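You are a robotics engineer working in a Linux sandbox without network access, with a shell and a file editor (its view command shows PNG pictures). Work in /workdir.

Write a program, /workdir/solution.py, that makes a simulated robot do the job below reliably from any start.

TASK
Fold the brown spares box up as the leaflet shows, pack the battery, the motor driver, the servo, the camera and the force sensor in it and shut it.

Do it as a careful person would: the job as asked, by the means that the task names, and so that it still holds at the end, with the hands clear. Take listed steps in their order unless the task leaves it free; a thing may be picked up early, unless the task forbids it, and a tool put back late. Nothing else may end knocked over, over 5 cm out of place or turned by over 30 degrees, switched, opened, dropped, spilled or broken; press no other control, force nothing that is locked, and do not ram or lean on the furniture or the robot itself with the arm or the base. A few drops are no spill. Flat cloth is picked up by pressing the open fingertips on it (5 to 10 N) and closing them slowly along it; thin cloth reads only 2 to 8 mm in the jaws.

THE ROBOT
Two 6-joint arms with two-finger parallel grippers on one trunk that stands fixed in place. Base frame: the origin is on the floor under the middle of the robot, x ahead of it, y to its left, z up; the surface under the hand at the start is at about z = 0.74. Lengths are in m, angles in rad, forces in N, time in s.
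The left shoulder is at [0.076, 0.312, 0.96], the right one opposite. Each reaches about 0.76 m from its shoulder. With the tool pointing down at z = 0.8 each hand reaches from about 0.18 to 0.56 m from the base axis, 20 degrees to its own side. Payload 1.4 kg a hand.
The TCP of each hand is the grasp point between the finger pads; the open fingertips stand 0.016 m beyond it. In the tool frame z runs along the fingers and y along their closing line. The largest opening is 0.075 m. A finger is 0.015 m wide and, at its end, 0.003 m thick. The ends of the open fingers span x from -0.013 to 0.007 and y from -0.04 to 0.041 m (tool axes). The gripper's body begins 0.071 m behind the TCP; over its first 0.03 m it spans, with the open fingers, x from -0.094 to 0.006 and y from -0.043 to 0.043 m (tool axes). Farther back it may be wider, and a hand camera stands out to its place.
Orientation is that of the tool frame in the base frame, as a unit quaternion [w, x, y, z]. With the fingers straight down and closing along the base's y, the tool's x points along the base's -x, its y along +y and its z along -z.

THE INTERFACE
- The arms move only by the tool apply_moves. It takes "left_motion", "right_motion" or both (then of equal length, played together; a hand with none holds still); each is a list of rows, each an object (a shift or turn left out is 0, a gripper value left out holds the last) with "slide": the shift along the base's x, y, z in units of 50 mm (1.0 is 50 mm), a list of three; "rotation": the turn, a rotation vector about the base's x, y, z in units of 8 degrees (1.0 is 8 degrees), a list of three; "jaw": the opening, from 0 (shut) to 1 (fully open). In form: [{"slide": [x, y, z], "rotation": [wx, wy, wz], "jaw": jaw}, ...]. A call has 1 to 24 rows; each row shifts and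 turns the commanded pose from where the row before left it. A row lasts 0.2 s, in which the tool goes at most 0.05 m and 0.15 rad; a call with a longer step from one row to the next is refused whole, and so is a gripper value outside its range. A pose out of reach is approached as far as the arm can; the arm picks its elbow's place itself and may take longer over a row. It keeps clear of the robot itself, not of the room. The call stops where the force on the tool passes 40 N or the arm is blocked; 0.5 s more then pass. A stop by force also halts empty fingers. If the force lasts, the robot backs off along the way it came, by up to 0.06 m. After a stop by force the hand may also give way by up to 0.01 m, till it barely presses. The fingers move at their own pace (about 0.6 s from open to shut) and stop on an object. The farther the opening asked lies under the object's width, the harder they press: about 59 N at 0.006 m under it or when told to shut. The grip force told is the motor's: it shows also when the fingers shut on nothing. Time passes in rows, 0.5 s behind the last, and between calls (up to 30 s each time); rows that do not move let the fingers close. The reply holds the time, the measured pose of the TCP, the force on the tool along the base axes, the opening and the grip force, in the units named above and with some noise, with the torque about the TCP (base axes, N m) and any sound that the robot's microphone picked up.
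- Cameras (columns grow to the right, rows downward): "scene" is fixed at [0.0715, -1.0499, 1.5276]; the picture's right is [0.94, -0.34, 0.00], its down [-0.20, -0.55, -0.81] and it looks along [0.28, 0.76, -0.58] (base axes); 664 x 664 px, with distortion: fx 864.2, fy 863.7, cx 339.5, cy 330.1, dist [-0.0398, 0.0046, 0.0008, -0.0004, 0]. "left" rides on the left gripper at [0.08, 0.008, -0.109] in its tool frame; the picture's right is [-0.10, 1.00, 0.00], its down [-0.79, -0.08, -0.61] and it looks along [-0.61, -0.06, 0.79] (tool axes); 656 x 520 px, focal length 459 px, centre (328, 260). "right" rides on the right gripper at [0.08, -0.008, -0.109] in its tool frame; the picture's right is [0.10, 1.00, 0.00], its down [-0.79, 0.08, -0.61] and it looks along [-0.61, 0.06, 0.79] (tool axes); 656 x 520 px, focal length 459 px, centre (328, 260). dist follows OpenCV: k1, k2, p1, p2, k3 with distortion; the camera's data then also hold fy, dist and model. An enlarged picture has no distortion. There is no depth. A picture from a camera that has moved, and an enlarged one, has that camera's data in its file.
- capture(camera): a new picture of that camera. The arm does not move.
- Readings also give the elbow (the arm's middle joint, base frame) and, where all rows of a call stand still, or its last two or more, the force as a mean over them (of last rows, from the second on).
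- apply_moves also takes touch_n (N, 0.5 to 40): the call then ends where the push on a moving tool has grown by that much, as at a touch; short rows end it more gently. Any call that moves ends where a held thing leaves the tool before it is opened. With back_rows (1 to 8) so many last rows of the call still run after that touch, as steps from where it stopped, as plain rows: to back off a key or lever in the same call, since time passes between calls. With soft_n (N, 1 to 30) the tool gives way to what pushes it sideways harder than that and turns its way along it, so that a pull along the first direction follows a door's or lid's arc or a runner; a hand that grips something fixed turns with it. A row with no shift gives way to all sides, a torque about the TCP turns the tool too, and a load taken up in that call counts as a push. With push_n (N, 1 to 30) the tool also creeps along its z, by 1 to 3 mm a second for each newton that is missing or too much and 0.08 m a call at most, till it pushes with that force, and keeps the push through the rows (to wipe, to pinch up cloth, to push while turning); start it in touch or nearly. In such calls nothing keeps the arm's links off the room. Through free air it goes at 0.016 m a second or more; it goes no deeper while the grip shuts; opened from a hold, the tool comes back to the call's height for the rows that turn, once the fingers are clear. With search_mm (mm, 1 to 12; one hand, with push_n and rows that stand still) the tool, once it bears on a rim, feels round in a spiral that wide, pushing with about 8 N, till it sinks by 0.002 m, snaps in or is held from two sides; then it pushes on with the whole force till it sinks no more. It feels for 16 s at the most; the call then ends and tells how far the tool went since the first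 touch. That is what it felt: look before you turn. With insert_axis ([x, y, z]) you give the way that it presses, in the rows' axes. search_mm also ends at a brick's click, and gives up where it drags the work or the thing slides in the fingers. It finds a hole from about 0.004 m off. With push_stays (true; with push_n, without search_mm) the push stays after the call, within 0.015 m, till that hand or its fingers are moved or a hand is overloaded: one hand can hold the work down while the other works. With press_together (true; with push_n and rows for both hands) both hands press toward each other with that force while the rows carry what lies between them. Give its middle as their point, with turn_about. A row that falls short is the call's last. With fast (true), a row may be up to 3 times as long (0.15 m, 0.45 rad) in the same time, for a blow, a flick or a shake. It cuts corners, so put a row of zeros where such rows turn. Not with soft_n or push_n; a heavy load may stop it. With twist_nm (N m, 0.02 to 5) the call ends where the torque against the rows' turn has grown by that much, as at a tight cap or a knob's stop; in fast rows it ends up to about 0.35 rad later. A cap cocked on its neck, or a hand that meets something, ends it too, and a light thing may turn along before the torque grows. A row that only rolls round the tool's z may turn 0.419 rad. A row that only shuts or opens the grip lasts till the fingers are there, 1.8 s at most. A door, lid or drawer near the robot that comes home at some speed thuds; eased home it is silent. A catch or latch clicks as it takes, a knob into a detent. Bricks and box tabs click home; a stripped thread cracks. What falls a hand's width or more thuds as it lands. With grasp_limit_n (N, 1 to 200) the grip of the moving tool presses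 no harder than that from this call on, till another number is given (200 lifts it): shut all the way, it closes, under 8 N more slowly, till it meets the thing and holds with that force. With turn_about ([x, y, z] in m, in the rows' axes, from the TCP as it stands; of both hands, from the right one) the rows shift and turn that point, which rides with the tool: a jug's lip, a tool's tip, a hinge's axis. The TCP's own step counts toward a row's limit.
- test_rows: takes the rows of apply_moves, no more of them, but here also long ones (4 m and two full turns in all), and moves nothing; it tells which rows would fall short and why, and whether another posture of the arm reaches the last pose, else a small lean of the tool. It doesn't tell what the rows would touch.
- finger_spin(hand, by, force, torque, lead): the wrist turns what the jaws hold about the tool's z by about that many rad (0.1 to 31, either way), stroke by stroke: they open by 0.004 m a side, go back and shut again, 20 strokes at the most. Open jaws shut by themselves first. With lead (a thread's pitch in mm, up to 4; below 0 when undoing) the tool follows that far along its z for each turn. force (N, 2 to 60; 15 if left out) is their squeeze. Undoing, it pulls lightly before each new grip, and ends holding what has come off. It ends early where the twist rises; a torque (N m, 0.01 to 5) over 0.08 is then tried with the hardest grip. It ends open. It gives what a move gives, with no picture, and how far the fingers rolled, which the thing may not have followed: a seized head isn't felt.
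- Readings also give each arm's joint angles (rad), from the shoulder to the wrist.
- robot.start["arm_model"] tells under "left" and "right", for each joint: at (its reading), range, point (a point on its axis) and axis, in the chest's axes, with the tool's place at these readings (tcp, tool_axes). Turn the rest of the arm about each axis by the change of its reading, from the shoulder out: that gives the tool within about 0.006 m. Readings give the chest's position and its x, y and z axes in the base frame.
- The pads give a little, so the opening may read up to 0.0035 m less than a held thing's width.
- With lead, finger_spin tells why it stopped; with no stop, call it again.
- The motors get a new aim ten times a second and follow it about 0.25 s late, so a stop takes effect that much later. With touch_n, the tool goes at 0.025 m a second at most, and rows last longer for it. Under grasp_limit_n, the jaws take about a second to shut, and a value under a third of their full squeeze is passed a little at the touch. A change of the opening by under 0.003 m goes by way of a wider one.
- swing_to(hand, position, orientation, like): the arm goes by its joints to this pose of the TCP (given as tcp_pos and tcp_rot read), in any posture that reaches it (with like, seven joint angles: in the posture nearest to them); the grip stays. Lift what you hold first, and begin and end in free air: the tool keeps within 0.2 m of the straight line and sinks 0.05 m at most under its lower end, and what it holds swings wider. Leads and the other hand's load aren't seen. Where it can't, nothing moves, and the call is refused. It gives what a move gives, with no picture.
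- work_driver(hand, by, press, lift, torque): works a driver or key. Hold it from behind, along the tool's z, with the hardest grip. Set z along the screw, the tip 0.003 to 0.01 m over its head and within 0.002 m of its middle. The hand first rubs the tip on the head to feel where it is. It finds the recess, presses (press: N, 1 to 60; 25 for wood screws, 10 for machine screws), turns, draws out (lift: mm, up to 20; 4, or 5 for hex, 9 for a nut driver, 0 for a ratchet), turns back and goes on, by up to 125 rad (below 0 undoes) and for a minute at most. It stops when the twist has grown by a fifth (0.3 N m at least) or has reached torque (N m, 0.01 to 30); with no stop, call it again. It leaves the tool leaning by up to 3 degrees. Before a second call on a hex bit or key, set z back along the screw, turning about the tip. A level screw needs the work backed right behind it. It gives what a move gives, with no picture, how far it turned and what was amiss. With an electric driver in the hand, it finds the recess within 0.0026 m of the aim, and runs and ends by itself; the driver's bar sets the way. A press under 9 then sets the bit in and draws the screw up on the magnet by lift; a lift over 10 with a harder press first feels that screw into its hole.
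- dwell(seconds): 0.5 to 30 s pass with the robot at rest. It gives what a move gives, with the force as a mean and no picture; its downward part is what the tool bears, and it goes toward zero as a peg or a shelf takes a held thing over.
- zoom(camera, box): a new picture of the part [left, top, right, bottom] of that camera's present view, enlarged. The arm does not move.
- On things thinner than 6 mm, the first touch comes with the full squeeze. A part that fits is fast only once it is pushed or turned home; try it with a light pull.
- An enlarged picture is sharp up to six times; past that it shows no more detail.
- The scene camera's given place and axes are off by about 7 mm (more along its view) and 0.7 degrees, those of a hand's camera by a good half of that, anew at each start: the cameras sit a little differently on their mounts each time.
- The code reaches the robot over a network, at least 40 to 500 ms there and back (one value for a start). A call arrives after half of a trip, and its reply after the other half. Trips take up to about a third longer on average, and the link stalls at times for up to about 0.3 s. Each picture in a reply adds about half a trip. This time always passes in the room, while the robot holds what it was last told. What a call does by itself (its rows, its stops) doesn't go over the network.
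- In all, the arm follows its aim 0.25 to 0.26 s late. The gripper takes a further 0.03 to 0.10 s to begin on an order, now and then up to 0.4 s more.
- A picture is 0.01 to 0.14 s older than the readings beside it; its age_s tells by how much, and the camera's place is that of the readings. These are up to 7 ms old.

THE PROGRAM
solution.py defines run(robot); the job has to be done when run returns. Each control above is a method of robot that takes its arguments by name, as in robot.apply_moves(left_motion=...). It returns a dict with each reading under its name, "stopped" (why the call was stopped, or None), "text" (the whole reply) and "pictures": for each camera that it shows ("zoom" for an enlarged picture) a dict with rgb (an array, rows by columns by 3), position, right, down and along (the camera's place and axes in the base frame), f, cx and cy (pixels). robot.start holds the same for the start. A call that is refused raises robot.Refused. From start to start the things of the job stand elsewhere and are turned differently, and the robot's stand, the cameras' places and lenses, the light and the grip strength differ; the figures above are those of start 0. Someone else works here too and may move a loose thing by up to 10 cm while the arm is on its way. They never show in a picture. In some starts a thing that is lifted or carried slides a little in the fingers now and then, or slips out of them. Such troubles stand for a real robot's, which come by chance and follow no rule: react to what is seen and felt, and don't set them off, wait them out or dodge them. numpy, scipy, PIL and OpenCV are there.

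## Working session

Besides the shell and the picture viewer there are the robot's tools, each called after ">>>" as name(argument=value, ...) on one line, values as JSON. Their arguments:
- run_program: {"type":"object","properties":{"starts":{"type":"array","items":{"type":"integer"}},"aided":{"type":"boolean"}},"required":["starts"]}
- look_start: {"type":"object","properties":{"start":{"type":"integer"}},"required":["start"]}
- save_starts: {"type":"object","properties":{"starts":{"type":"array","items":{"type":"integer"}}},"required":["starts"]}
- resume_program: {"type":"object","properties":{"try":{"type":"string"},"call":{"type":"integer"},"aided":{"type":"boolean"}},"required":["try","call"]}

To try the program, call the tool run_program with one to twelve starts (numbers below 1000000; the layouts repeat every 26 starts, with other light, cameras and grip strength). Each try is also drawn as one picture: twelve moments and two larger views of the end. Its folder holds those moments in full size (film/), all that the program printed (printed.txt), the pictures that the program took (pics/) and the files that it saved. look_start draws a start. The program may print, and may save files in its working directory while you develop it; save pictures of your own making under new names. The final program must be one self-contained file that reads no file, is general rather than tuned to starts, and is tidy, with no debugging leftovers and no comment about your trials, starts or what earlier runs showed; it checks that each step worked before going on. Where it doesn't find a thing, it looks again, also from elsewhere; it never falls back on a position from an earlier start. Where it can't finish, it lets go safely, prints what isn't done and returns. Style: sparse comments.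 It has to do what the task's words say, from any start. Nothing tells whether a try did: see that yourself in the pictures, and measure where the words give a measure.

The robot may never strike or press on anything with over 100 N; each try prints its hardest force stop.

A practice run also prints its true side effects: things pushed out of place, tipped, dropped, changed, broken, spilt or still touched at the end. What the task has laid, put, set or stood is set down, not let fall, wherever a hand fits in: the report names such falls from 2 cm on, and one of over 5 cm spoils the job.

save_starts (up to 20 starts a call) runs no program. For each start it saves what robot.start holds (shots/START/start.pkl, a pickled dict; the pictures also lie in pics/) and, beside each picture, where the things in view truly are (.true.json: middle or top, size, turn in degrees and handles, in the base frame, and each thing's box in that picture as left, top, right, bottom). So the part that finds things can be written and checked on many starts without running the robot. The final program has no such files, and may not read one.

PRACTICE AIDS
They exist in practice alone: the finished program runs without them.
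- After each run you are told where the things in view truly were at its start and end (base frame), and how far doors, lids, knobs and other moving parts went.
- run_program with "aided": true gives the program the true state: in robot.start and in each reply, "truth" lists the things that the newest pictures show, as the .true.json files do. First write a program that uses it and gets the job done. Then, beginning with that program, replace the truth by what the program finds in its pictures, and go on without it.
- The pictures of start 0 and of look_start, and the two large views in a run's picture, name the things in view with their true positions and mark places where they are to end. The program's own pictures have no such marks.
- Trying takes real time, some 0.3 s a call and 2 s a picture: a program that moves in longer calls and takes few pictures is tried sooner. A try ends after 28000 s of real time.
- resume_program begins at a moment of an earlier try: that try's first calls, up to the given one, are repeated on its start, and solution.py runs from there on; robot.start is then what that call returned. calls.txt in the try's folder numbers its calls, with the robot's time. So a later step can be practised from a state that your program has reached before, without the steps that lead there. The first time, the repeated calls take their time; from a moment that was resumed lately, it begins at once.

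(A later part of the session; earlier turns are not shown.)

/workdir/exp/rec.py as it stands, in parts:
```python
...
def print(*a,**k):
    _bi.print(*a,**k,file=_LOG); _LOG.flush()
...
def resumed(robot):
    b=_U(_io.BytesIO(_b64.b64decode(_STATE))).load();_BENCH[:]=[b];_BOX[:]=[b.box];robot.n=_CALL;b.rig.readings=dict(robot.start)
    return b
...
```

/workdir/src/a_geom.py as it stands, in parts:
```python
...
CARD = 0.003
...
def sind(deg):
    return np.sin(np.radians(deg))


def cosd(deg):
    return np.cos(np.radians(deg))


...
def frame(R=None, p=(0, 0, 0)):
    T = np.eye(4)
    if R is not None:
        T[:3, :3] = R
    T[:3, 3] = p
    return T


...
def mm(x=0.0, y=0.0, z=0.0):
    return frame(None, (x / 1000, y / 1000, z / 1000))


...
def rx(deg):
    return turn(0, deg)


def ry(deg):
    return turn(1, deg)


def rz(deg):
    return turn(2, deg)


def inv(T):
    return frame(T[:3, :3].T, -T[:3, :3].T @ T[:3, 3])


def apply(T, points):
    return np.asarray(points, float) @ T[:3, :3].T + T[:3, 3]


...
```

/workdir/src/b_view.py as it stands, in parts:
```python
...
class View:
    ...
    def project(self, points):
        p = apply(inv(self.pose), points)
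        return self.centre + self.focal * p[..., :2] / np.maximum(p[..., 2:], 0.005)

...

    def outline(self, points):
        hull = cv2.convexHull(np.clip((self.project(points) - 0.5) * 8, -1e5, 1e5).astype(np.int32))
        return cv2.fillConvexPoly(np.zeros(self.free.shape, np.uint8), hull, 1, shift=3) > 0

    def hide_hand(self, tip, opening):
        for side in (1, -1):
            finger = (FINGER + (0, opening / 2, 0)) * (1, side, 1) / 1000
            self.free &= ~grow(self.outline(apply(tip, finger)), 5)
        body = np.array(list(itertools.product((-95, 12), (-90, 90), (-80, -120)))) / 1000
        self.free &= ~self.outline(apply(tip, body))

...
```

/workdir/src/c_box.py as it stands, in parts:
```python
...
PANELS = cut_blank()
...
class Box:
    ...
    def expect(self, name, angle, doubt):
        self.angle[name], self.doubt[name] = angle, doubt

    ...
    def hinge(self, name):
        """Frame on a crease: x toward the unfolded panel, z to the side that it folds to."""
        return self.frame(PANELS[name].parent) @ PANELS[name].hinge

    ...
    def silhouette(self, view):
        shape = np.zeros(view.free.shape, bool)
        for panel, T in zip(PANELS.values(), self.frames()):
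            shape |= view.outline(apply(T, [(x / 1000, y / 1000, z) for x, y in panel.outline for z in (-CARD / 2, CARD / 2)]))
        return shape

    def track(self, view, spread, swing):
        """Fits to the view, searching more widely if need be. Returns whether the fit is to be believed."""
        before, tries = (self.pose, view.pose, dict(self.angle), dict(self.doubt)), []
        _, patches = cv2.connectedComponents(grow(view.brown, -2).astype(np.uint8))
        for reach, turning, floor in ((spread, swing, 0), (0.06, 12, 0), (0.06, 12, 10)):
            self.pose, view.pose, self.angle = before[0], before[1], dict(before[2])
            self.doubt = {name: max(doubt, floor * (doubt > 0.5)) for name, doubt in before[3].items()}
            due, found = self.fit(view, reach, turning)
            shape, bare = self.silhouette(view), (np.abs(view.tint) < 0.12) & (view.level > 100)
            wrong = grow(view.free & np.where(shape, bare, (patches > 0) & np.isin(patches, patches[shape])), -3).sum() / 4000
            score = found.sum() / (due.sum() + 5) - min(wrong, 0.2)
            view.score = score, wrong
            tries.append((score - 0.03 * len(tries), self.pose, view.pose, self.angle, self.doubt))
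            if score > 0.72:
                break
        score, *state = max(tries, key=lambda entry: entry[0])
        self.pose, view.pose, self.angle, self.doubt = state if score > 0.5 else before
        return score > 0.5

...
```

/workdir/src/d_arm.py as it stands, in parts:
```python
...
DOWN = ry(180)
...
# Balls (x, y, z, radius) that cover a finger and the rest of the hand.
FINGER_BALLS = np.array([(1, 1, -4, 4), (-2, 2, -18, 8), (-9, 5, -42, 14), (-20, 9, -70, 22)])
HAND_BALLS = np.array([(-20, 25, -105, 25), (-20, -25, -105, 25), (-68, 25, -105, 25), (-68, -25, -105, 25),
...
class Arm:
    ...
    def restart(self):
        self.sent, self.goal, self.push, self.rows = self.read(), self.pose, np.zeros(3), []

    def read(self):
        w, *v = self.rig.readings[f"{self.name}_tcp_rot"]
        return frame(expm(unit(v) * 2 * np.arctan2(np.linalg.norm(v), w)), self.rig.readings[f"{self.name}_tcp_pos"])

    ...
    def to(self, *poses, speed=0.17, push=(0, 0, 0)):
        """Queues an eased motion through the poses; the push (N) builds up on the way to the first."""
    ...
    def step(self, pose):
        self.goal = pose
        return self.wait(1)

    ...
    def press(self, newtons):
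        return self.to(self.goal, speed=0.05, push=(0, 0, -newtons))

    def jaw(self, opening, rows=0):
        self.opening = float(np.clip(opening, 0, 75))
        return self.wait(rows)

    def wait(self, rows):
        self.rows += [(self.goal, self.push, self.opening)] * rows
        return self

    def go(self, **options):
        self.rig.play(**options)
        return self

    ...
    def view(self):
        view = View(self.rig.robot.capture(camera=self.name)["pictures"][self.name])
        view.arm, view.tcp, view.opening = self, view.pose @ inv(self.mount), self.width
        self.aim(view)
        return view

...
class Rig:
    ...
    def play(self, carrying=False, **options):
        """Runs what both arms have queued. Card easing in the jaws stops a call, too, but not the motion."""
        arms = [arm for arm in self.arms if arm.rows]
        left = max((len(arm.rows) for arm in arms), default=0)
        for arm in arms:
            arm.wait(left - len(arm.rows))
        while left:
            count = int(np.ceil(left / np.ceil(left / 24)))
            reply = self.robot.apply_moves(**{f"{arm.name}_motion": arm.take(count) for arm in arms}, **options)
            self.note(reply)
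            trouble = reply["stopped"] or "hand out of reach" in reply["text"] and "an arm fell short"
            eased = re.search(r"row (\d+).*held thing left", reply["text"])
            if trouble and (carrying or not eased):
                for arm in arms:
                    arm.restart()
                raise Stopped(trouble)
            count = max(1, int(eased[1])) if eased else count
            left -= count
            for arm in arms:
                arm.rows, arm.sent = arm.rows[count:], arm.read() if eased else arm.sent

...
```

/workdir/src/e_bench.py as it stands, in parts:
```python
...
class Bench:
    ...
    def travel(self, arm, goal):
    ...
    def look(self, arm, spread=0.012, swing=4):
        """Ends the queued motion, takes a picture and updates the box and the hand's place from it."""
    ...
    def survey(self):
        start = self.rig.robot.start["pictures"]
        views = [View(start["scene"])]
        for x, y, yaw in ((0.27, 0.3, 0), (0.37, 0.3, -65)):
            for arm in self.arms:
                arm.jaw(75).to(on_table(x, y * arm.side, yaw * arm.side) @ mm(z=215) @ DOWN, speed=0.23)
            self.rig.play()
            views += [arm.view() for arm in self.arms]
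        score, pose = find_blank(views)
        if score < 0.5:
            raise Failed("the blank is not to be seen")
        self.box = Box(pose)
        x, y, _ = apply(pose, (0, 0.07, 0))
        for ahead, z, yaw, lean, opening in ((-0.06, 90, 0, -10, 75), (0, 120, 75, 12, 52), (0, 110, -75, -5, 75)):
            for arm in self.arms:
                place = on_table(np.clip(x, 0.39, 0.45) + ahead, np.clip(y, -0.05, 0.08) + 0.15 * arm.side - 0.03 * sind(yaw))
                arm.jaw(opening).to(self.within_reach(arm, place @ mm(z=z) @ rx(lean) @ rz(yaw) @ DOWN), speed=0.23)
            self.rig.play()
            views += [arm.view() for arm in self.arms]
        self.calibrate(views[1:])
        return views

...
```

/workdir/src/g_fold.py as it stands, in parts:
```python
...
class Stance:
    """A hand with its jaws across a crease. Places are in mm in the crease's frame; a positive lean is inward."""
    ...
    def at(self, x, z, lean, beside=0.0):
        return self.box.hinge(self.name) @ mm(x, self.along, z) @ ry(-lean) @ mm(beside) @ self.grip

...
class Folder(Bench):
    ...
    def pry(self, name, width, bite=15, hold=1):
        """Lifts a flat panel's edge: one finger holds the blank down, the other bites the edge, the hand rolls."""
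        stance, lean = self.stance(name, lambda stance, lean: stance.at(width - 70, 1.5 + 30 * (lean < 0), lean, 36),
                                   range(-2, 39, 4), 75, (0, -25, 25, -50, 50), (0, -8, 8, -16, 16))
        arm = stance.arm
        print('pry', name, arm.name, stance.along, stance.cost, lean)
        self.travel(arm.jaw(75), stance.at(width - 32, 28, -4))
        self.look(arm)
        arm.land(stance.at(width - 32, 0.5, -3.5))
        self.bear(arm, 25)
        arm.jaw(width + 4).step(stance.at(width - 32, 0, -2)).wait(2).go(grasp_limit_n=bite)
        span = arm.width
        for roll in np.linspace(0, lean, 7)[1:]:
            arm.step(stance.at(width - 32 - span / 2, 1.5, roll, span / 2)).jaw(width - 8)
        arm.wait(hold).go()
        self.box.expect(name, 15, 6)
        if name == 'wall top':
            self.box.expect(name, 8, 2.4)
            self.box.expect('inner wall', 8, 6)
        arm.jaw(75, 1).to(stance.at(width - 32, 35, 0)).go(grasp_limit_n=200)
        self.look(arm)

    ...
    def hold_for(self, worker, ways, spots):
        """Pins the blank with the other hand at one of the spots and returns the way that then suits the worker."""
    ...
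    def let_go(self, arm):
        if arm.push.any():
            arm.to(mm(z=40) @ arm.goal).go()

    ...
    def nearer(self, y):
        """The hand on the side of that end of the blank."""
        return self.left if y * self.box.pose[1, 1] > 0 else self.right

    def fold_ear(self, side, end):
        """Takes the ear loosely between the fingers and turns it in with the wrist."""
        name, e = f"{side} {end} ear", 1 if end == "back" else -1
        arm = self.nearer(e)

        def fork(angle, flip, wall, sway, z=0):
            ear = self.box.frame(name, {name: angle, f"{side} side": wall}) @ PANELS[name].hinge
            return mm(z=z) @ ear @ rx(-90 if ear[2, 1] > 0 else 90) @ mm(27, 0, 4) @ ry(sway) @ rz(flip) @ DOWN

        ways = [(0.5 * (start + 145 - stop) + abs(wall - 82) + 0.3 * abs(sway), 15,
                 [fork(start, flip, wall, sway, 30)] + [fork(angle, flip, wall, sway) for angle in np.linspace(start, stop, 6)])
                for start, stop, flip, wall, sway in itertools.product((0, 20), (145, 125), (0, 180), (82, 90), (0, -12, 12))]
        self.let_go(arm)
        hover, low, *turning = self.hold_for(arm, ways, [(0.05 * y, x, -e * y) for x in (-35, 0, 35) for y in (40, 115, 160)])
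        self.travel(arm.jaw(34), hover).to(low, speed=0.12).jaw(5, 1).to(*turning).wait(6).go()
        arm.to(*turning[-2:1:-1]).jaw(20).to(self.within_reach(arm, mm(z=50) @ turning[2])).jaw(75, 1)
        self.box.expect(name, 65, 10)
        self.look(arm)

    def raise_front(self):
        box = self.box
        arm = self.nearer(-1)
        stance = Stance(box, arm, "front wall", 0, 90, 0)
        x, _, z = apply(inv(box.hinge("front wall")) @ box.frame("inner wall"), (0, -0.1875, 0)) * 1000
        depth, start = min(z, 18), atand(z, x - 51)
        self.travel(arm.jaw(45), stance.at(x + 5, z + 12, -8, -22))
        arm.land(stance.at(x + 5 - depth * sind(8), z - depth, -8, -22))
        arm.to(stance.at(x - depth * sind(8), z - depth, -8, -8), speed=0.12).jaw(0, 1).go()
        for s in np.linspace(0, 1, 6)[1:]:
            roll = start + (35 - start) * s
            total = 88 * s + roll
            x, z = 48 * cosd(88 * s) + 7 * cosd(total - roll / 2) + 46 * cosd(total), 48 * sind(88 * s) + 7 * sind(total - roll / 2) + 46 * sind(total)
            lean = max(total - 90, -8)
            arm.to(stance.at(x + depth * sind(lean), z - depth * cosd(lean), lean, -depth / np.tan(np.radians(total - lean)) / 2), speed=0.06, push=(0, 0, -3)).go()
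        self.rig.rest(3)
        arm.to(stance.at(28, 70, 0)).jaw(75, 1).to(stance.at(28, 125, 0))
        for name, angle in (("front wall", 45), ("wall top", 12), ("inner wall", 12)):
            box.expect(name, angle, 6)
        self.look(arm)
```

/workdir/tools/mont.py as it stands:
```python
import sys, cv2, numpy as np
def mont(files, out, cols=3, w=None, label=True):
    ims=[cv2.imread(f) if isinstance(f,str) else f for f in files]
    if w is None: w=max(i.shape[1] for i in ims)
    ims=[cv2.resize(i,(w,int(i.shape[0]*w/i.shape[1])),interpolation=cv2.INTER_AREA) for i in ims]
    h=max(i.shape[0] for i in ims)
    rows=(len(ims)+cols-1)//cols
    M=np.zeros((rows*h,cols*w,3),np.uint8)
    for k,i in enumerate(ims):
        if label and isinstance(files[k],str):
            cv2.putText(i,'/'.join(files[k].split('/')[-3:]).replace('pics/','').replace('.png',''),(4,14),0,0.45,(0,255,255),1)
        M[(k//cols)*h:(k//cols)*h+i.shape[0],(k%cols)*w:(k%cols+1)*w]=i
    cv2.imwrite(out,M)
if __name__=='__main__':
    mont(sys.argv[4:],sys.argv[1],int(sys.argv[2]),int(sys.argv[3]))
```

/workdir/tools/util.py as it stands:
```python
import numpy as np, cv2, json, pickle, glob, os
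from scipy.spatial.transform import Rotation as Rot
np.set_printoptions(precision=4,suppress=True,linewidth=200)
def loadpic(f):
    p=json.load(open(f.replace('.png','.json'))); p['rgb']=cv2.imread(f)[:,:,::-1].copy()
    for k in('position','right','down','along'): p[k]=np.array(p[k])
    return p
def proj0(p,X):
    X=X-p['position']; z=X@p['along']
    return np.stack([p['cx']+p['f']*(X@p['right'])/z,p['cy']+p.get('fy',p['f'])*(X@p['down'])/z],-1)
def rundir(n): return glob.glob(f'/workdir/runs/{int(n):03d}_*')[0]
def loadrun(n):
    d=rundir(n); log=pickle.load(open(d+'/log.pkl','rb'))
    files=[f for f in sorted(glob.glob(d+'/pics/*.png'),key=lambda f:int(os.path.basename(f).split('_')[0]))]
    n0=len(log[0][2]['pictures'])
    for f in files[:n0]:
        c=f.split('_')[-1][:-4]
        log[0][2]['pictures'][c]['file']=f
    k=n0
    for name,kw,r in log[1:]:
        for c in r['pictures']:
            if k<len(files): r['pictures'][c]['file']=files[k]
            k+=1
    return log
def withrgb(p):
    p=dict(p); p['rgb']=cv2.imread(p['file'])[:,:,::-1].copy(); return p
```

```bash
cd /workdir && ./py <<'E'
p='src/d_arm.py';s=open(p).read()
s=s.replace("FINGER_BALLS = np.array([(1, 1, -4, 4), (-2, 2, -18, 8), (-9, 5, -42, 14), (-20, 9, -70, 22)])","""FINGER_BALLS = np.array([(0, 2, -6, 6), (2, 4, -16, 7), (-9, 2, -16, 6), (0, 6, -30, 9), (-16, 2, -30, 7), (-2, 9, -46, 12),
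                         (-24, 3, -46, 9), (-4, 11, -68, 15), (-32, 6, -68, 14)])""")
s=s.replace("""        arms = [arm for arm in self.arms if arm.rows]
        left""","""        arms = [arm for arm in self.arms if arm.rows or arm.push.any()]
        left""")
s=s.replace("""                for arm in arms:
                    arm.restart()""","""                for arm in self.arms:
                    arm.restart()""").replace("""            for arm in arms:
                arm.rows, arm.sent""","""            for arm in self.arms:
                arm.rows, arm.sent""")
open(p,'w').write(s)
p='src/g_fold.py';s=open(p).read()
a=s.index("        span = arm.width\n");b=s.index("        arm.wait(hold).go()")
s=s[:a]+'''        heel, behind = width - 32 - arm.width / 2, arm.width - width
        for roll in np.linspace(0, lean, 7)[1:]:
            span = np.sqrt(width ** 2 - (behind * sind(roll)) ** 2) + behind * cosd(roll)
            arm.step(stance.at(heel, 1 - roll / 9, roll, span / 2)).jaw(width - 10)
'''+s[b:]
a=s.index("        def fork(");b=s.index("        self.travel(arm.jaw(34)")
s=s[:a]+'''        def fork(angle, flip, wall, sway, ahead=0):
            now, ear = (self.box.frame(name, {name: angle, **lean}) @ PANELS[name].hinge for lean in ({}, {f"{side} side": wall}))
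            over = rx(-90 if ear[2, 1] > 0 else 90) @ mm(27, 0, 4) @ ry(sway) @ rz(flip) @ DOWN
            return frame((ear @ ry(-ahead) @ over)[:3, :3], (now @ over)[:3, 3])

        ways = []
        for ahead, stop, flip, wall, sway in itertools.product((0, 20), (145, 125), (0, 180), (82, 90), (0, -12, 12)):
            way = [fork(0, flip, wall, sway, ahead)] + [fork(angle, flip, wall, sway) for angle in np.linspace(28, stop, 5)]
            ways.append((0.5 * (ahead + 145 - stop) + abs(wall - 82) + 0.3 * abs(sway), 15, [mm(z=30) @ way[0], *way]))
        self.let_go(arm)
        hover, low, *turning = self.hold_for(arm, ways, [(0.05 * y, x, -e * y) for x in (-35, 0, 35) for y in (30, 115, 160)])
'''+s[b:]
s=s.replace("roll = start + (35 - start) * s","roll = start + (10 - start) * s").replace('''("wall top", 12), ("inner wall", 12)''','''("wall top", 8), ("inner wall", 8)''')
s=s.rstrip()+'''

    def roll_front(self):
        box, arm = self.box, self.nearer(-1)
        stance = Stance(box, arm, "front wall", 0, 90, 0)

        def spot(wall, top, inner):
            T = inv(box.hinge("front wall")) @ box.frame("inner wall", {"front wall": wall, "wall top": top, "inner wall": inner})
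            return apply(T, (0, -0.171, -CARD / 2))[::2] * 1000

        now = [box.angle[name] for name in ("front wall", "wall top", "inner wall")]
        x, z = spot(*now)
        self.travel(arm.jaw(55), stance.at(x + 25, z + 30, -20, 28)).to(stance.at(x + 20, z - 3, -20, 28)).go()
        for wall, top, inner, lean, opening in ((*now, -20, 55), (70, 20, 20, -20, 55), (82, 32, 32, -20, 55), (88, 45, 45, -20, 55),
                                                (90, 52, 55, -15, 45), (90, 60, 65, -10, 33), (90, 68, 77, -5, 25), (90, 78, 87, 0, 17), (90, 90, 90, 0, 10)):
            x, z = spot(wall, top, inner)
            arm.to(stance.at(x, z, lean, opening / 2), speed=0.06).jaw(opening, 1).go()
            if opening < 50: arm.view()
        arm.jaw(0, 3).go()
        arm.press(8).go()
        arm.press(0).jaw(50, 2).go()
        arm.to(stance.at(0, 110, 0)).jaw(75, 1)
        for name in ("front wall", "wall top", "inner wall", "left front ear", "right front ear", "left side", "right side"):
            box.expect(name, 89, 3)
        self.look(arm)


'''
open(p,'w').write(s)
E
cat > exp/f2.py <<'E'
def edge(b): return apply(b.box.frame('inner wall'),(0,-0.1875,0))[2]*1000-741.5
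def run(robot):
    b=resumed(robot);b.look(b.left)
    b.right.sent=b.right.read();b.right.goal=b.right.pose
    b.let_go(b.right)
    for i in range(3):
        b.pry('wall top',53,14,15);print('edge',edge(b))
        if edge(b)>12: break
    for s in('right','left'): b.fold_ear(s,'front')
    b.raise_front()
    b.roll_front()
E
./mk f2 034 96
```

```text
(no output)
```

>>> resume_program(try="034_start7", call=96, aided=true)

```text
start 7: the program ran to its end; ended at 281 s after 26 calls; force stops 0; side effects: spares back is still touched; spares right front ear is still touched; spares left back ear is still touched; spares does not stay where it was left; picture: runs/035_start7/film.png
truly, at the start (base frame, m): brown spares box middle [0.429, -0.003, 0.741], turned 4.0 degrees; battery middle [0.605, 0.455, 0.749], turned 95.0 degrees; brown spares box inside top [0.428, -0.001, 0.743], turned 4.0 degrees; motor driver middle [0.534, 0.351, 0.749], turned -92.0 degrees; servo middle [0.293, -0.195, 0.75], turned -96.0 degrees; camera middle [0.519, -0.249, 0.75], turned -110.0 degrees; force sensor middle [0.336, 0.433, 0.749], turned -4.0 degrees; brown spares box left lid wing middle [0.309, 0.209, 0.741], turned to 0.0 degrees (shut 90.0, open 0.0); brown spares box lid middle [0.415, 0.213, 0.741], turned to 0.0 degrees (shut 90.0, open 0.0); brown spares box left back ear middle [0.306, 0.099, 0.741], turned to 0.0 degrees (shut 90.0, open 0.0); brown spares box lid flap middle [0.408, 0.313, 0.741], turned to 0.0 degrees (shut 90.0, open 0.0); brown spares box back wall middle [0.421, 0.107, 0.741], turned to -0.0 degrees (shut 90.0, open 0.0); brown spares box right lid wing middle [0.52, 0.223, 0.741], turned to 0.0 degrees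 (shut 90.0, open 0.0); brown spares box left side middle [0.313, -0.011, 0.741], turned to 0.0 degrees (shut 90.0, open 0.0); brown spares box right back ear middle [0.537, 0.114, 0.741], turned to 0.0 degrees (shut 90.0, open 0.0); top tool chest drawer middle [0.611, -0.7, 0.872], slid to 0.0 (shut 0.0, open 0.375)
truly, at the end (base frame, m): brown spares box middle [0.33, 0.061, 0.758], turned -29.0 degrees; battery middle [0.605, 0.455, 0.749], turned 95.0 degrees; brown spares box inside top [0.331, 0.063, 0.759], turned -29.0 degrees; motor driver middle [0.558, 0.353, 0.749], turned -63.0 degrees; camera middle [0.519, -0.249, 0.75], turned -110.0 degrees; brown spares box right front ear middle [0.37, -0.081, 0.801], turned to 4.3 degrees (shut 90.0, open 0.0); brown spares box left back ear middle [0.287, 0.16, 0.774], turned to 143.7 degrees (shut 90.0, open 0.0); brown spares box back wall middle [0.382, 0.157, 0.741], turned to 11.3 degrees (shut 90.0, open 0.0); brown spares box left side middle [0.244, 0.113, 0.78], turned to 68.9 degrees (shut 90.0, open 0.0); brown spares box wall top middle [0.266, -0.057, 0.788], turned to 22.3 degrees (shut 90.0, open 0.0); brown spares box front wall middle [0.278, -0.034, 0.78], turned to 1.5 degrees (shut 90.0, open 0.0); brown spares box inner wall middle [0.256, -0.076, 0.804], turned to 2.1 degrees (shut 90.0, open 0.0); brown spares box right side middle [0.424, 0.015, 0.778], turned to 56.8 degrees (shut 90.0, open 0.0); brown spares box right back ear middle [0.449, 0.106, 0.774], turned to 73.7 degrees (shut 90.0, open 0.0); brown spares box lid middle [0.433, 0.25, 0.742], turned to -0.0 degrees (shut 90.0, open 0.0); brown spares box left lid wing middle [0.342, 0.303, 0.742], turned to 0.1 degrees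 (shut 90.0, open 0.0)
truly, parts that move: brown spares box left lid wing turns from 90 (shut) to 0 (open) degrees: 0 at the start, 0 to 0.1 on the way, 0.1 at the end; brown spares box lid turns from 90 (shut) to 0 (open) degrees: 0 at the start, -0.2 to 0 on the way, -0 at the end; brown spares box left back ear turns from 90 (shut) to 0 (open) degrees: 0 at the start, -0.9 to 143.7 on the way, 143.7 at the end; brown spares box lid flap turns from 90 (shut) to 0 (open) degrees: 0 at the start, 0 to 0 on the way, 0 at the end; brown spares box back wall turns from 90 (shut) to 0 (open) degrees: -0 at the start, -0.3 to 11.3 on the way, 11.3 at the end; brown spares box right lid wing turns from 90 (shut) to 0 (open) degrees: 0 at the start, 0 to 0.1 on the way, 0.1 at the end; brown spares box left side turns from 90 (shut) to 0 (open) degrees: 0 at the start, 0 to 82.8 on the way, 68.9 at the end; brown spares box right back ear turns from 90 (shut) to 0 (open) degrees: 0 at the start, -1 to 135.1 on the way, 73.7 at the end
```

```bash
cd /workdir; ./lg | grep -v score; python3 tools/mont.py v/a.png 4 420 $(ls $(ls -d runs/* | tail -1)/pics/*.png | tail -8)
```

```text
#96 t227 | box 367,4,2 wt=1 iw=-1 lbe=76 ls=76 rs=77
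  #97 fit 179/209 box 373,10,4.5 cam 0,-0,-2,1,-6,0 lbe=75~1(76)
#98 t228 r -4,-111,42 d 5,-0,-13 F 3,1,-2 w74.9 | box 368,4,2 wt=7 iw=-0 rbe=74
pry wall top right 0 0.0 38
#99 t230 r 0,-155,30 d 5,-2,-11 F 2,-0,-1 w74.9 | box 368,4,2
  #100 fit 67/77 box 370,10,4.0 cam -0,0,-0,3,3,0
  #100 fit 67/77 box 370,10,4.0 cam -0,0,-0,3,3,0
  #100 fit 68/77 box 370,10,4.1 cam 0,-0,-0,1,2,-0 wt=3~5(7) iw=3~5(-0) rs=72~5 rbe=73~10(74) ls=75~10(76) lbe=75~10(76)
#101 t233 r 0,-155,2 d 2,-5,-7 F 1,2,31 w74.5 | box 368,4,2
#102 t234 r 0,-155,2 d 2,-5,-6 F 2,3,30 w74.5 | box 368,4,2
#103 t236 r 0,-155,2 d 3,-4,-5 F 2,2,29 w74.5 | box 368,4,2
#104 t236 r 0,-155,2 d 3,-4,-4 F 1,3,29 w74.6 | box 368,4,2
#105 t238 r 0,-155,2 d 3,-2,-3 F 2,-2,30 w67.7 | box 367,1,2
#106 t243 r 0,-147,18 d 6,-6,0 F 2,4,20 w47.9 | box 366,4,3 wt=36 iw=15
#107 t245 r 0,-155,37 d 5,-1,-12 F 3,2,-2 w74.8 | box 365,12,2 wt=13 iw=1
#107 t245 | box 365,12,2
  #108 fit 71/79 box 367,17,3.9 cam -0,-0,-1,0,3,0 wt=7~2(13) iw=6~2(1)
  #108 fit 71/79 box 367,17,3.9 cam -0,-0,-1,0,3,-0 wt=7~2(13) iw=6~2(1)
  #108 fit 71/79 box 367,17,3.9 cam 0,-0,-1,1,3,-0 wt=3~4(13) iw=10~5(1) rs=74~5 rbe=73~10(74) ls=75~10(76) lbe=75~10(75)
edge 11.323962945489939
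pry wall top right 0 0.0 38
#109 t248 r 0,-155,30 d 7,-2,-11 F 1,-1,2 w74.8 | box 365,12,2
  #110 fit 70/79 box 367,18,3.9 cam 0,-0,0,1,3,-0 wt=7~1(13) iw=6~2(1)
  #110 fit 70/79 box 367,18,3.9 cam 0,-0,0,1,3,-0 wt=7~1(13) iw=6~2(1)
  #110 fit 70/79 box 367,18,3.9 cam -0,-0,-0,1,2,0 wt=5~4(13) iw=9~5(1) rs=72~5 rbe=73~10(74) ls=75~10(76) lbe=75~10(75)
#111 t251 r 0,-156,2 d 1,-5,-7 F 0,2,33 w74.6 | box 365,12,2
#112 t252 r 0,-156,2 d 2,-4,-5 F 4,2,32 w74.6 | box 365,12,2
#113 t252 r 0,-156,2 d 3,-4,-4 F 4,1,30 w74.6 | box 365,12,2
#114 t254 r 0,-156,2 d 3,-4,-4 F 4,1,29 w74.6 | box 365,12,2
#115 t255 r 0,-155,1 d 1,-2,-4 F 2,-4,29 w65.1 | box 365,8,2
#116 t260 r 0,-147,17 d 6,-6,0 F 1,2,19 w46.7 | box 364,12,2 wt=45 iw=15
#117 t262 r 0,-156,36 d 5,-2,-12 F 4,2,-2 w75.0 | box 363,15,2 wt=21 iw=2
#117 t262 | box 363,15,2
  #118 fit 67/79 box 365,20,3.8 cam 0,0,-1,1,3,-0 wt=9~2(21) iw=14~2(2)
  #118 fit 67/79 box 365,20,3.8 cam 0,0,-1,1,3,-0 wt=9~2(21) iw=15~2(2)
  #118 fit 67/79 box 365,20,3.8 cam -0,0,-0,1,3,0 wt=12~4(21) iw=11~5(2) rs=72~6 rbe=73~10(74) ls=75~10(76) lbe=75~10(75)
edge 19.2195870821306
hold 12 214 0.03557858679437357 False
#119 t270 l -35,115,3 d -1,2,-2 F -1,5,21 w74.5 | box 363,15,2
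   !! 122 ['stopped in row 8 (right hand): the arm was blocked; the commanded pose is now the measured one']
#122 t281 r 3,-105,59 d 0,0,0 F 2,0,4 w19.6 | box 330,61,-29/tilt11 fw=2 wt=22 lbe=144 rfe=4 ls=69 bw=11 rs=57
Traceback (most recent call last):
  File "solution.py", line 1169, in run
    try: _run(R)
         ~~~~^^^
  File "solution.py", line 1094, in run
    for s in('right','left'): b.fold_ear(s,'front')
                              ~~~~~~~~~~^^^^^^^^^^^
  File "solution.py", line 1035, in fold_ear
    self.travel(arm.jaw(34), hover).to(low, speed=0.12).jaw(5, 1).to(*turning).wait(6).go()
    ~~~~~~~~~~~~~~~~~~~~~~~~~~~~~~~~~~~~~~~~~~~~~~~~~~~~~~~~~~~~~~~~~~~~~~~~~~~~~~~~~~~~~^^
  File "solution.py", line 637, in go
    self.rig.play(**options)
    ~~~~~~~~~~~~~^^^^^^^^^^^
  File "solution.py", line 1134, in _p
    try: _play(s,**k)
         ~~~~~^^^^^^^
  File "solution.py", line 697, in play
    raise Stopped(trouble)
<run_path>.Stopped: stopped in row 8 (right hand): the arm was blocked; the commanded pose is now the measured one
```

View /workdir/v/a.png

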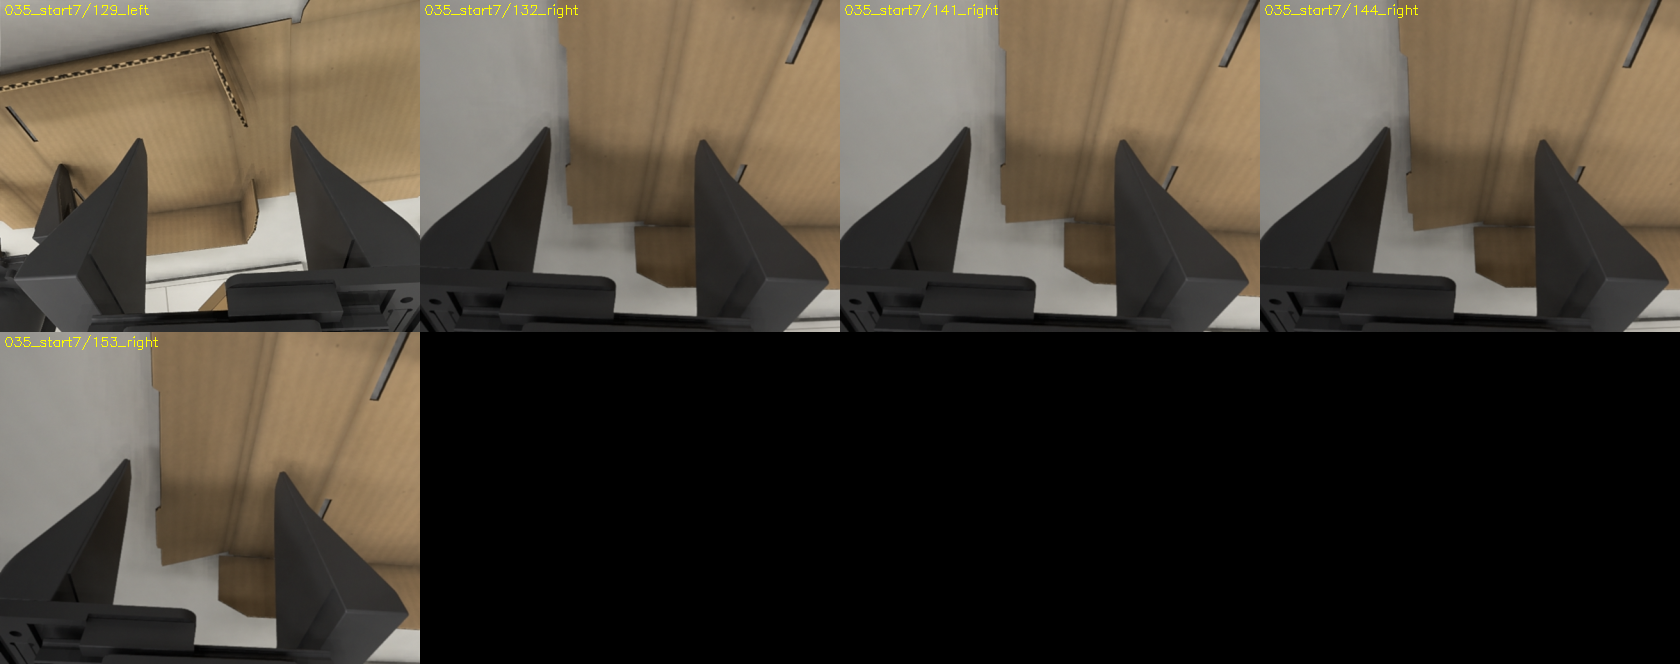

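```bash
cd /workdir && ./py <<'E'
from dev import *
log=pickle.load(open('runs/035_start7/log.pkl','rb'))
for n,k,r in log[-4:]:
    print(r['t'],r['right_tcp_pos'],np.degrees(r['right_joint angles']).round(),r['right_grip_width'],r['left_tcp_pos'],r['left_ft_force'])
    for h in k:
        if 'motion' in h: print(h,[ (int(np.linalg.norm(x['slide'])*50),int(np.linalg.norm(x['rotation'])*8),int(x['jaw']*75)) for x in k[h]][:24 if h[0]=='r' else 3])
E
```

```text
269.5 [0.3762, -0.1501, 0.7814] [23. 41.  0. 96. 45. 91. 19.] 0.075 [0.32, 0.1254, 0.7573] [-1.6, 4.9, 20.9]
left_motion [(1, 1, 75), (2, 2, 75), (4, 4, 75)]
273.8 [0.4746, -0.0996, 0.8084] [ 25.  60.   0.  52.  72.  74. -68.] 0.0338 [0.3199, 0.1252, 0.7573] [-1.2, 3.7, 21.0]
left_motion [(0, 0, 75), (0, 0, 75), (0, 0, 75)]
right_motion [(8, 0, 34), (17, 0, 34), (18, 1, 34), (6, 5, 34), (8, 7, 34), (8, 7, 34), (8, 7, 34), (8, 7, 34), (8, 7, 34), (9, 7, 34), (9, 7, 34), (9, 7, 34), (9, 7, 34), (9, 7, 34), (7, 5, 34), (5, 4, 34), (12, 0, 34), (8, 0, 34)]
278.6 [0.4215, -0.1022, 0.7942] [ 28.  56.   0.  66.  63.  87. -11.] 0.0202 [0.3235, 0.1397, 0.7563] [-0.1, 10.2, 27.4]
left_motion [(0, 0, 75), (0, 0, 75), (0, 0, 75)]
right_motion [(5, 0, 34), (10, 0, 34), (10, 0, 34), (5, 0, 34), (0, 0, 5), (0, 1, 5), (1, 3, 5), (2, 5, 5), (3, 7, 5), (3, 7, 5), (3, 7, 5), (3, 7, 5), (3, 7, 5), (3, 7, 5), (3, 7, 5), (3, 7, 5), (3, 7, 5)]
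280.6 [0.3754, -0.0956, 0.8228] [31. 60.  0. 57. 82. 87.  6.] 0.0196 [0.3336, 0.1559, 0.7599] [-1.6, 3.2, 15.1]
left_motion [(0, 0, 75), (0, 0, 75), (0, 0, 75)]
right_motion [(3, 7, 5), (3, 7, 5), (3, 7, 5), (3, 7, 5), (3, 7, 5), (3, 7, 5), (3, 7, 5), (3, 7, 5), (2, 5, 5), (1, 3, 5), (0, 1, 5), (0, 0, 5), (0, 0, 5), (0, 0, 5), (0, 0, 5), (0, 0, 5), (0, 0, 5)]
```

View /workdir/runs/035_start7/film.png

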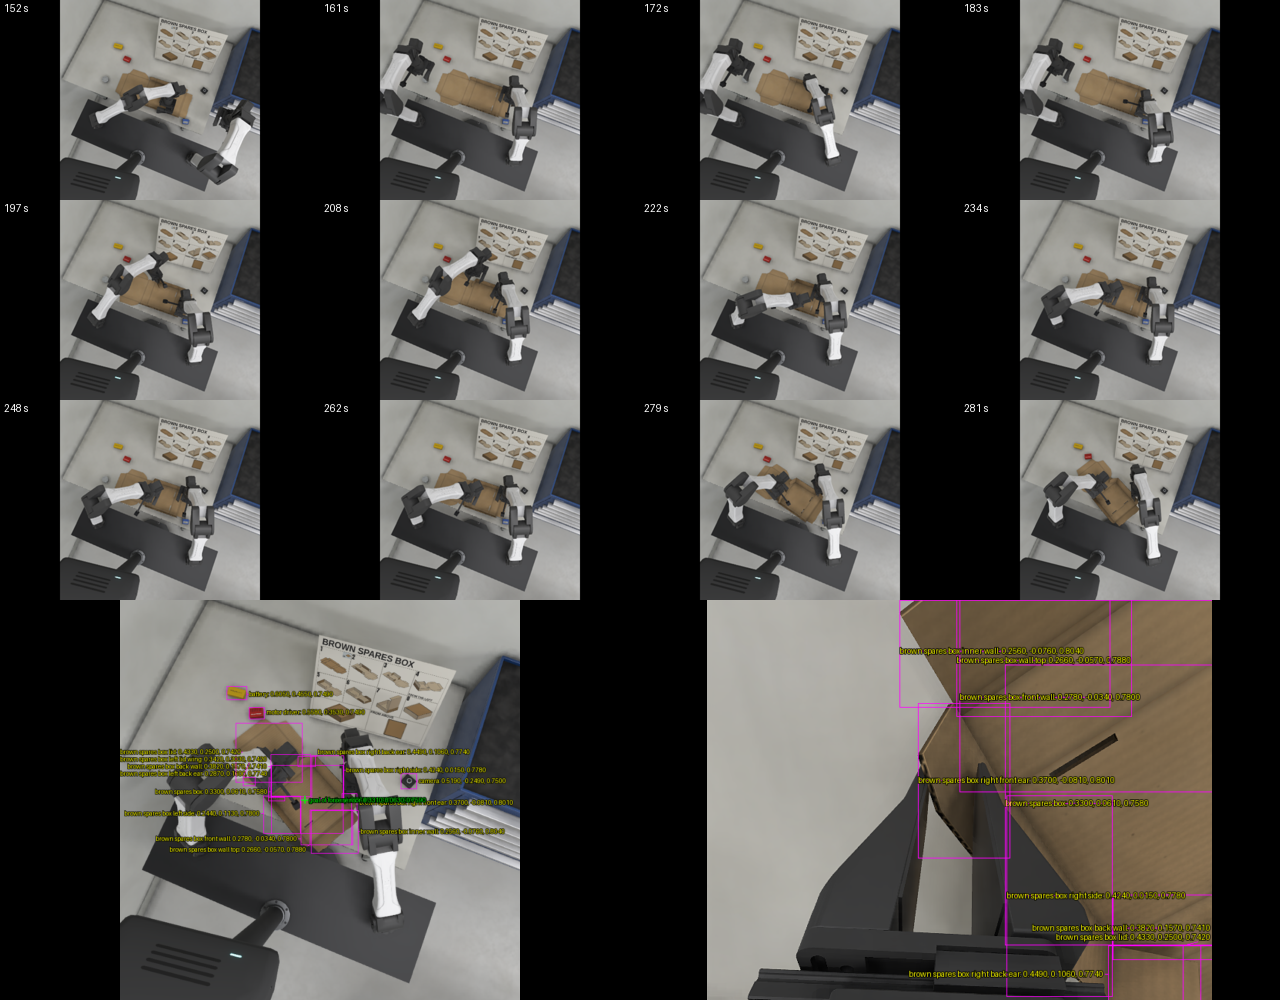

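```bash
cd /workdir && ./py <<'E'
p='src/b_view.py';s=open(p).read()
a=s.index("    def outline(");b=s.index("    def hide_hand")
s=s[:a]+'''    def outline(self, points, hull=True):
        corners = np.clip((self.project(points) - 0.5) * 8, -1e6, 1e6).astype(np.int32)
        return cv2.fillPoly(np.zeros(self.free.shape, np.uint8), [cv2.convexHull(corners) if hull else corners], 1, shift=3) > 0

'''+s[b:]
open(p,'w').write(s)
p='src/c_box.py';s=open(p).read()
s=s.replace('''            shape |= view.outline(apply(T, [(x / 1000, y / 1000, z) for x, y in panel.outline for z in (-CARD / 2, CARD / 2)]))''','''            for z in (-CARD / 2, CARD / 2):
                shape |= view.outline(apply(T, np.insert(panel.outline / 1000, 2, z, axis=1)), hull=False)''')
s=s.replace("if score > 0.72:","if score > 0.68:")
open(p,'w').write(s)
p='src/g_fold.py';s=open(p).read()
s=s.replace("mm(27, 0, 4)","mm(28 if flip == 0 else 36, 0, 4)")
open(p,'w').write(s)
E
cat > exp/f2.py <<'E'
def run(robot):
    b=resumed(robot)
    b.right.sent=b.right.read();b.right.goal=b.right.pose;b.look(b.right)
    for s in('right','left'): b.fold_ear(s,'front')
    b.raise_front()
    b.roll_front()
E
./mk f2 035 117
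```

```text
(no output)
```

>>> resume_program(try="035_start7", call=117, aided=true)

```text
start 7: the program ran to its end; ended at 281 s after 5 calls; force stops 0; side effects: spares inner is still touched; spares back is still touched; spares right front ear is still touched; spares left back ear is still touched; picture: runs/036_start7/film.png
truly, at the start (base frame, m): brown spares box middle [0.429, -0.003, 0.741], turned 4.0 degrees; battery middle [0.605, 0.455, 0.749], turned 95.0 degrees; brown spares box inside top [0.428, -0.001, 0.743], turned 4.0 degrees; motor driver middle [0.534, 0.351, 0.749], turned -92.0 degrees; servo middle [0.293, -0.195, 0.75], turned -96.0 degrees; camera middle [0.519, -0.249, 0.75], turned -110.0 degrees; force sensor middle [0.336, 0.433, 0.749], turned -4.0 degrees; brown spares box left lid wing middle [0.309, 0.209, 0.741], turned to 0.0 degrees (shut 90.0, open 0.0); brown spares box lid middle [0.415, 0.213, 0.741], turned to 0.0 degrees (shut 90.0, open 0.0); brown spares box left back ear middle [0.306, 0.099, 0.741], turned to 0.0 degrees (shut 90.0, open 0.0); brown spares box lid flap middle [0.408, 0.313, 0.741], turned to 0.0 degrees (shut 90.0, open 0.0); brown spares box back wall middle [0.421, 0.107, 0.741], turned to -0.0 degrees (shut 90.0, open 0.0); brown spares box right lid wing middle [0.52, 0.223, 0.741], turned to 0.0 degrees (shut 90.0, open 0.0); brown spares box left side middle [0.313, -0.011, 0.741], turned to 0.0 degrees (shut 90.0, open 0.0); brown spares box right back ear middle [0.537, 0.114, 0.741], turned to 0.0 degrees (shut 90.0, open 0.0); top tool chest drawer middle [0.611, -0.7, 0.872], slid to 0.0 (shut 0.0, open 0.375)
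truly, at the end (base frame, m): brown spares box middle [0.318, 0.041, 0.761], turned -32.0 degrees; battery middle [0.605, 0.455, 0.749], turned 95.0 degrees; brown spares box inside top [0.319, 0.043, 0.762], turned -32.0 degrees; motor driver middle [0.534, 0.351, 0.749], turned -92.0 degrees; servo middle [0.27, -0.201, 0.75], turned -75.0 degrees; camera middle [0.519, -0.249, 0.75], turned -110.0 degrees; brown spares box right front ear middle [0.352, -0.104, 0.805], turned to 6.3 degrees (shut 90.0, open 0.0); brown spares box left back ear middle [0.284, 0.143, 0.775], turned to 137.0 degrees (shut 90.0, open 0.0); brown spares box back wall middle [0.376, 0.133, 0.741], turned to 13.0 degrees (shut 90.0, open 0.0); brown spares box left side middle [0.236, 0.099, 0.783], turned to 68.5 degrees (shut 90.0, open 0.0); brown spares box inner wall middle [0.239, -0.085, 0.817], turned to 11.5 degrees (shut 90.0, open 0.0); brown spares box wall top middle [0.247, -0.072, 0.795], turned to 30.8 degrees (shut 90.0, open 0.0); brown spares box front wall middle [0.261, -0.05, 0.786], turned to 1.4 degrees (shut 90.0, open 0.0); brown spares box right side middle [0.412, -0.013, 0.778], turned to 45.2 degrees (shut 90.0, open 0.0); brown spares box lid middle [0.432, 0.222, 0.742], turned to -0.1 degrees (shut 90.0, open 0.0); brown spares box right back ear middle [0.446, 0.075, 0.775], turned to 73.7 degrees (shut 90.0, open 0.0)
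truly, parts that move: brown spares box left lid wing turns from 90 (shut) to 0 (open) degrees: 0 at the start, 0 to 0 on the way, 0 at the end; brown spares box lid turns from 90 (shut) to 0 (open) degrees: 0 at the start, -0.1 to 0 on the way, -0.1 at the end; brown spares box left back ear turns from 90 (shut) to 0 (open) degrees: 0 at the start, 0 to 137.6 on the way, 137 at the end; brown spares box lid flap turns from 90 (shut) to 0 (open) degrees: 0 at the start, 0 to 0 on the way, 0 at the end; brown spares box back wall turns from 90 (shut) to 0 (open) degrees: -0 at the start, -0.1 to 13.2 on the way, 13 at the end; brown spares box right lid wing turns from 90 (shut) to 0 (open) degrees: 0 at the start, 0 to 0 on the way, 0 at the end; brown spares box left side turns from 90 (shut) to 0 (open) degrees: 0 at the start, 0 to 76.3 on the way, 68.5 at the end; brown spares box right back ear turns from 90 (shut) to 0 (open) degrees: 0 at the start, 0 to 74.3 on the way, 73.7 at the end
```

```bash
cd /workdir; ./lg | grep -v score; python3 tools/mont.py v/a.png 4 420 $(ls $(ls -d runs/* | tail -1)/pics/*.png | tail -8)
```

```text
#117 t262 | box 363,15,2 iw=2 wt=21 lbe=75 ls=76 rbe=74 rs=77
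  #118 fit 69/79 box 365,20,3.8 cam 0,0,-1,2,3,-0 wt=9~2(21) iw=14~2(2)
hold 14 214 0.04511904884164871 False
#119 t269 l -35,115,3 d -1,2,-2 F -0,2,19 w74.3 | box 363,15,2
   !! 122 ['stopped in row 9 (right hand): the arm was blocked (hand on something outside); the commanded pose is now the measured one']
#122 t280 r 0,-126,77 d 0,0,0 F 3,-2,9 w17.3 LIM-2 | box 318,41,-32/tilt13 iw=12 wt=31 fw=1 lbe=138 rfe=6 ls=69 bw=13 rs=45
Traceback (most recent call last):
  File "solution.py", line 1165, in run
    try: _run(R)
         ~~~~^^^
  File "solution.py", line 1090, in run
    for s in('right','left'): b.fold_ear(s,'front')
                              ~~~~~~~~~~^^^^^^^^^^^
  File "solution.py", line 1036, in fold_ear
    self.travel(arm.jaw(34), hover).to(low, speed=0.12).jaw(5, 1).to(*turning).wait(6).go()
    ~~~~~~~~~~~~~~~~~~~~~~~~~~~~~~~~~~~~~~~~~~~~~~~~~~~~~~~~~~~~~~~~~~~~~~~~~~~~~~~~~~~~~^^
  File "solution.py", line 638, in go
    self.rig.play(**options)
    ~~~~~~~~~~~~~^^^^^^^^^^^
  File "solution.py", line 1130, in _p
    try: _play(s,**k)
         ~~~~~^^^^^^^
  File "solution.py", line 698, in play
    raise Stopped(trouble)
<run_path>.Stopped: stopped in row 9 (right hand): the arm was blocked (hand on something outside); the commanded pose is now the measured one
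```

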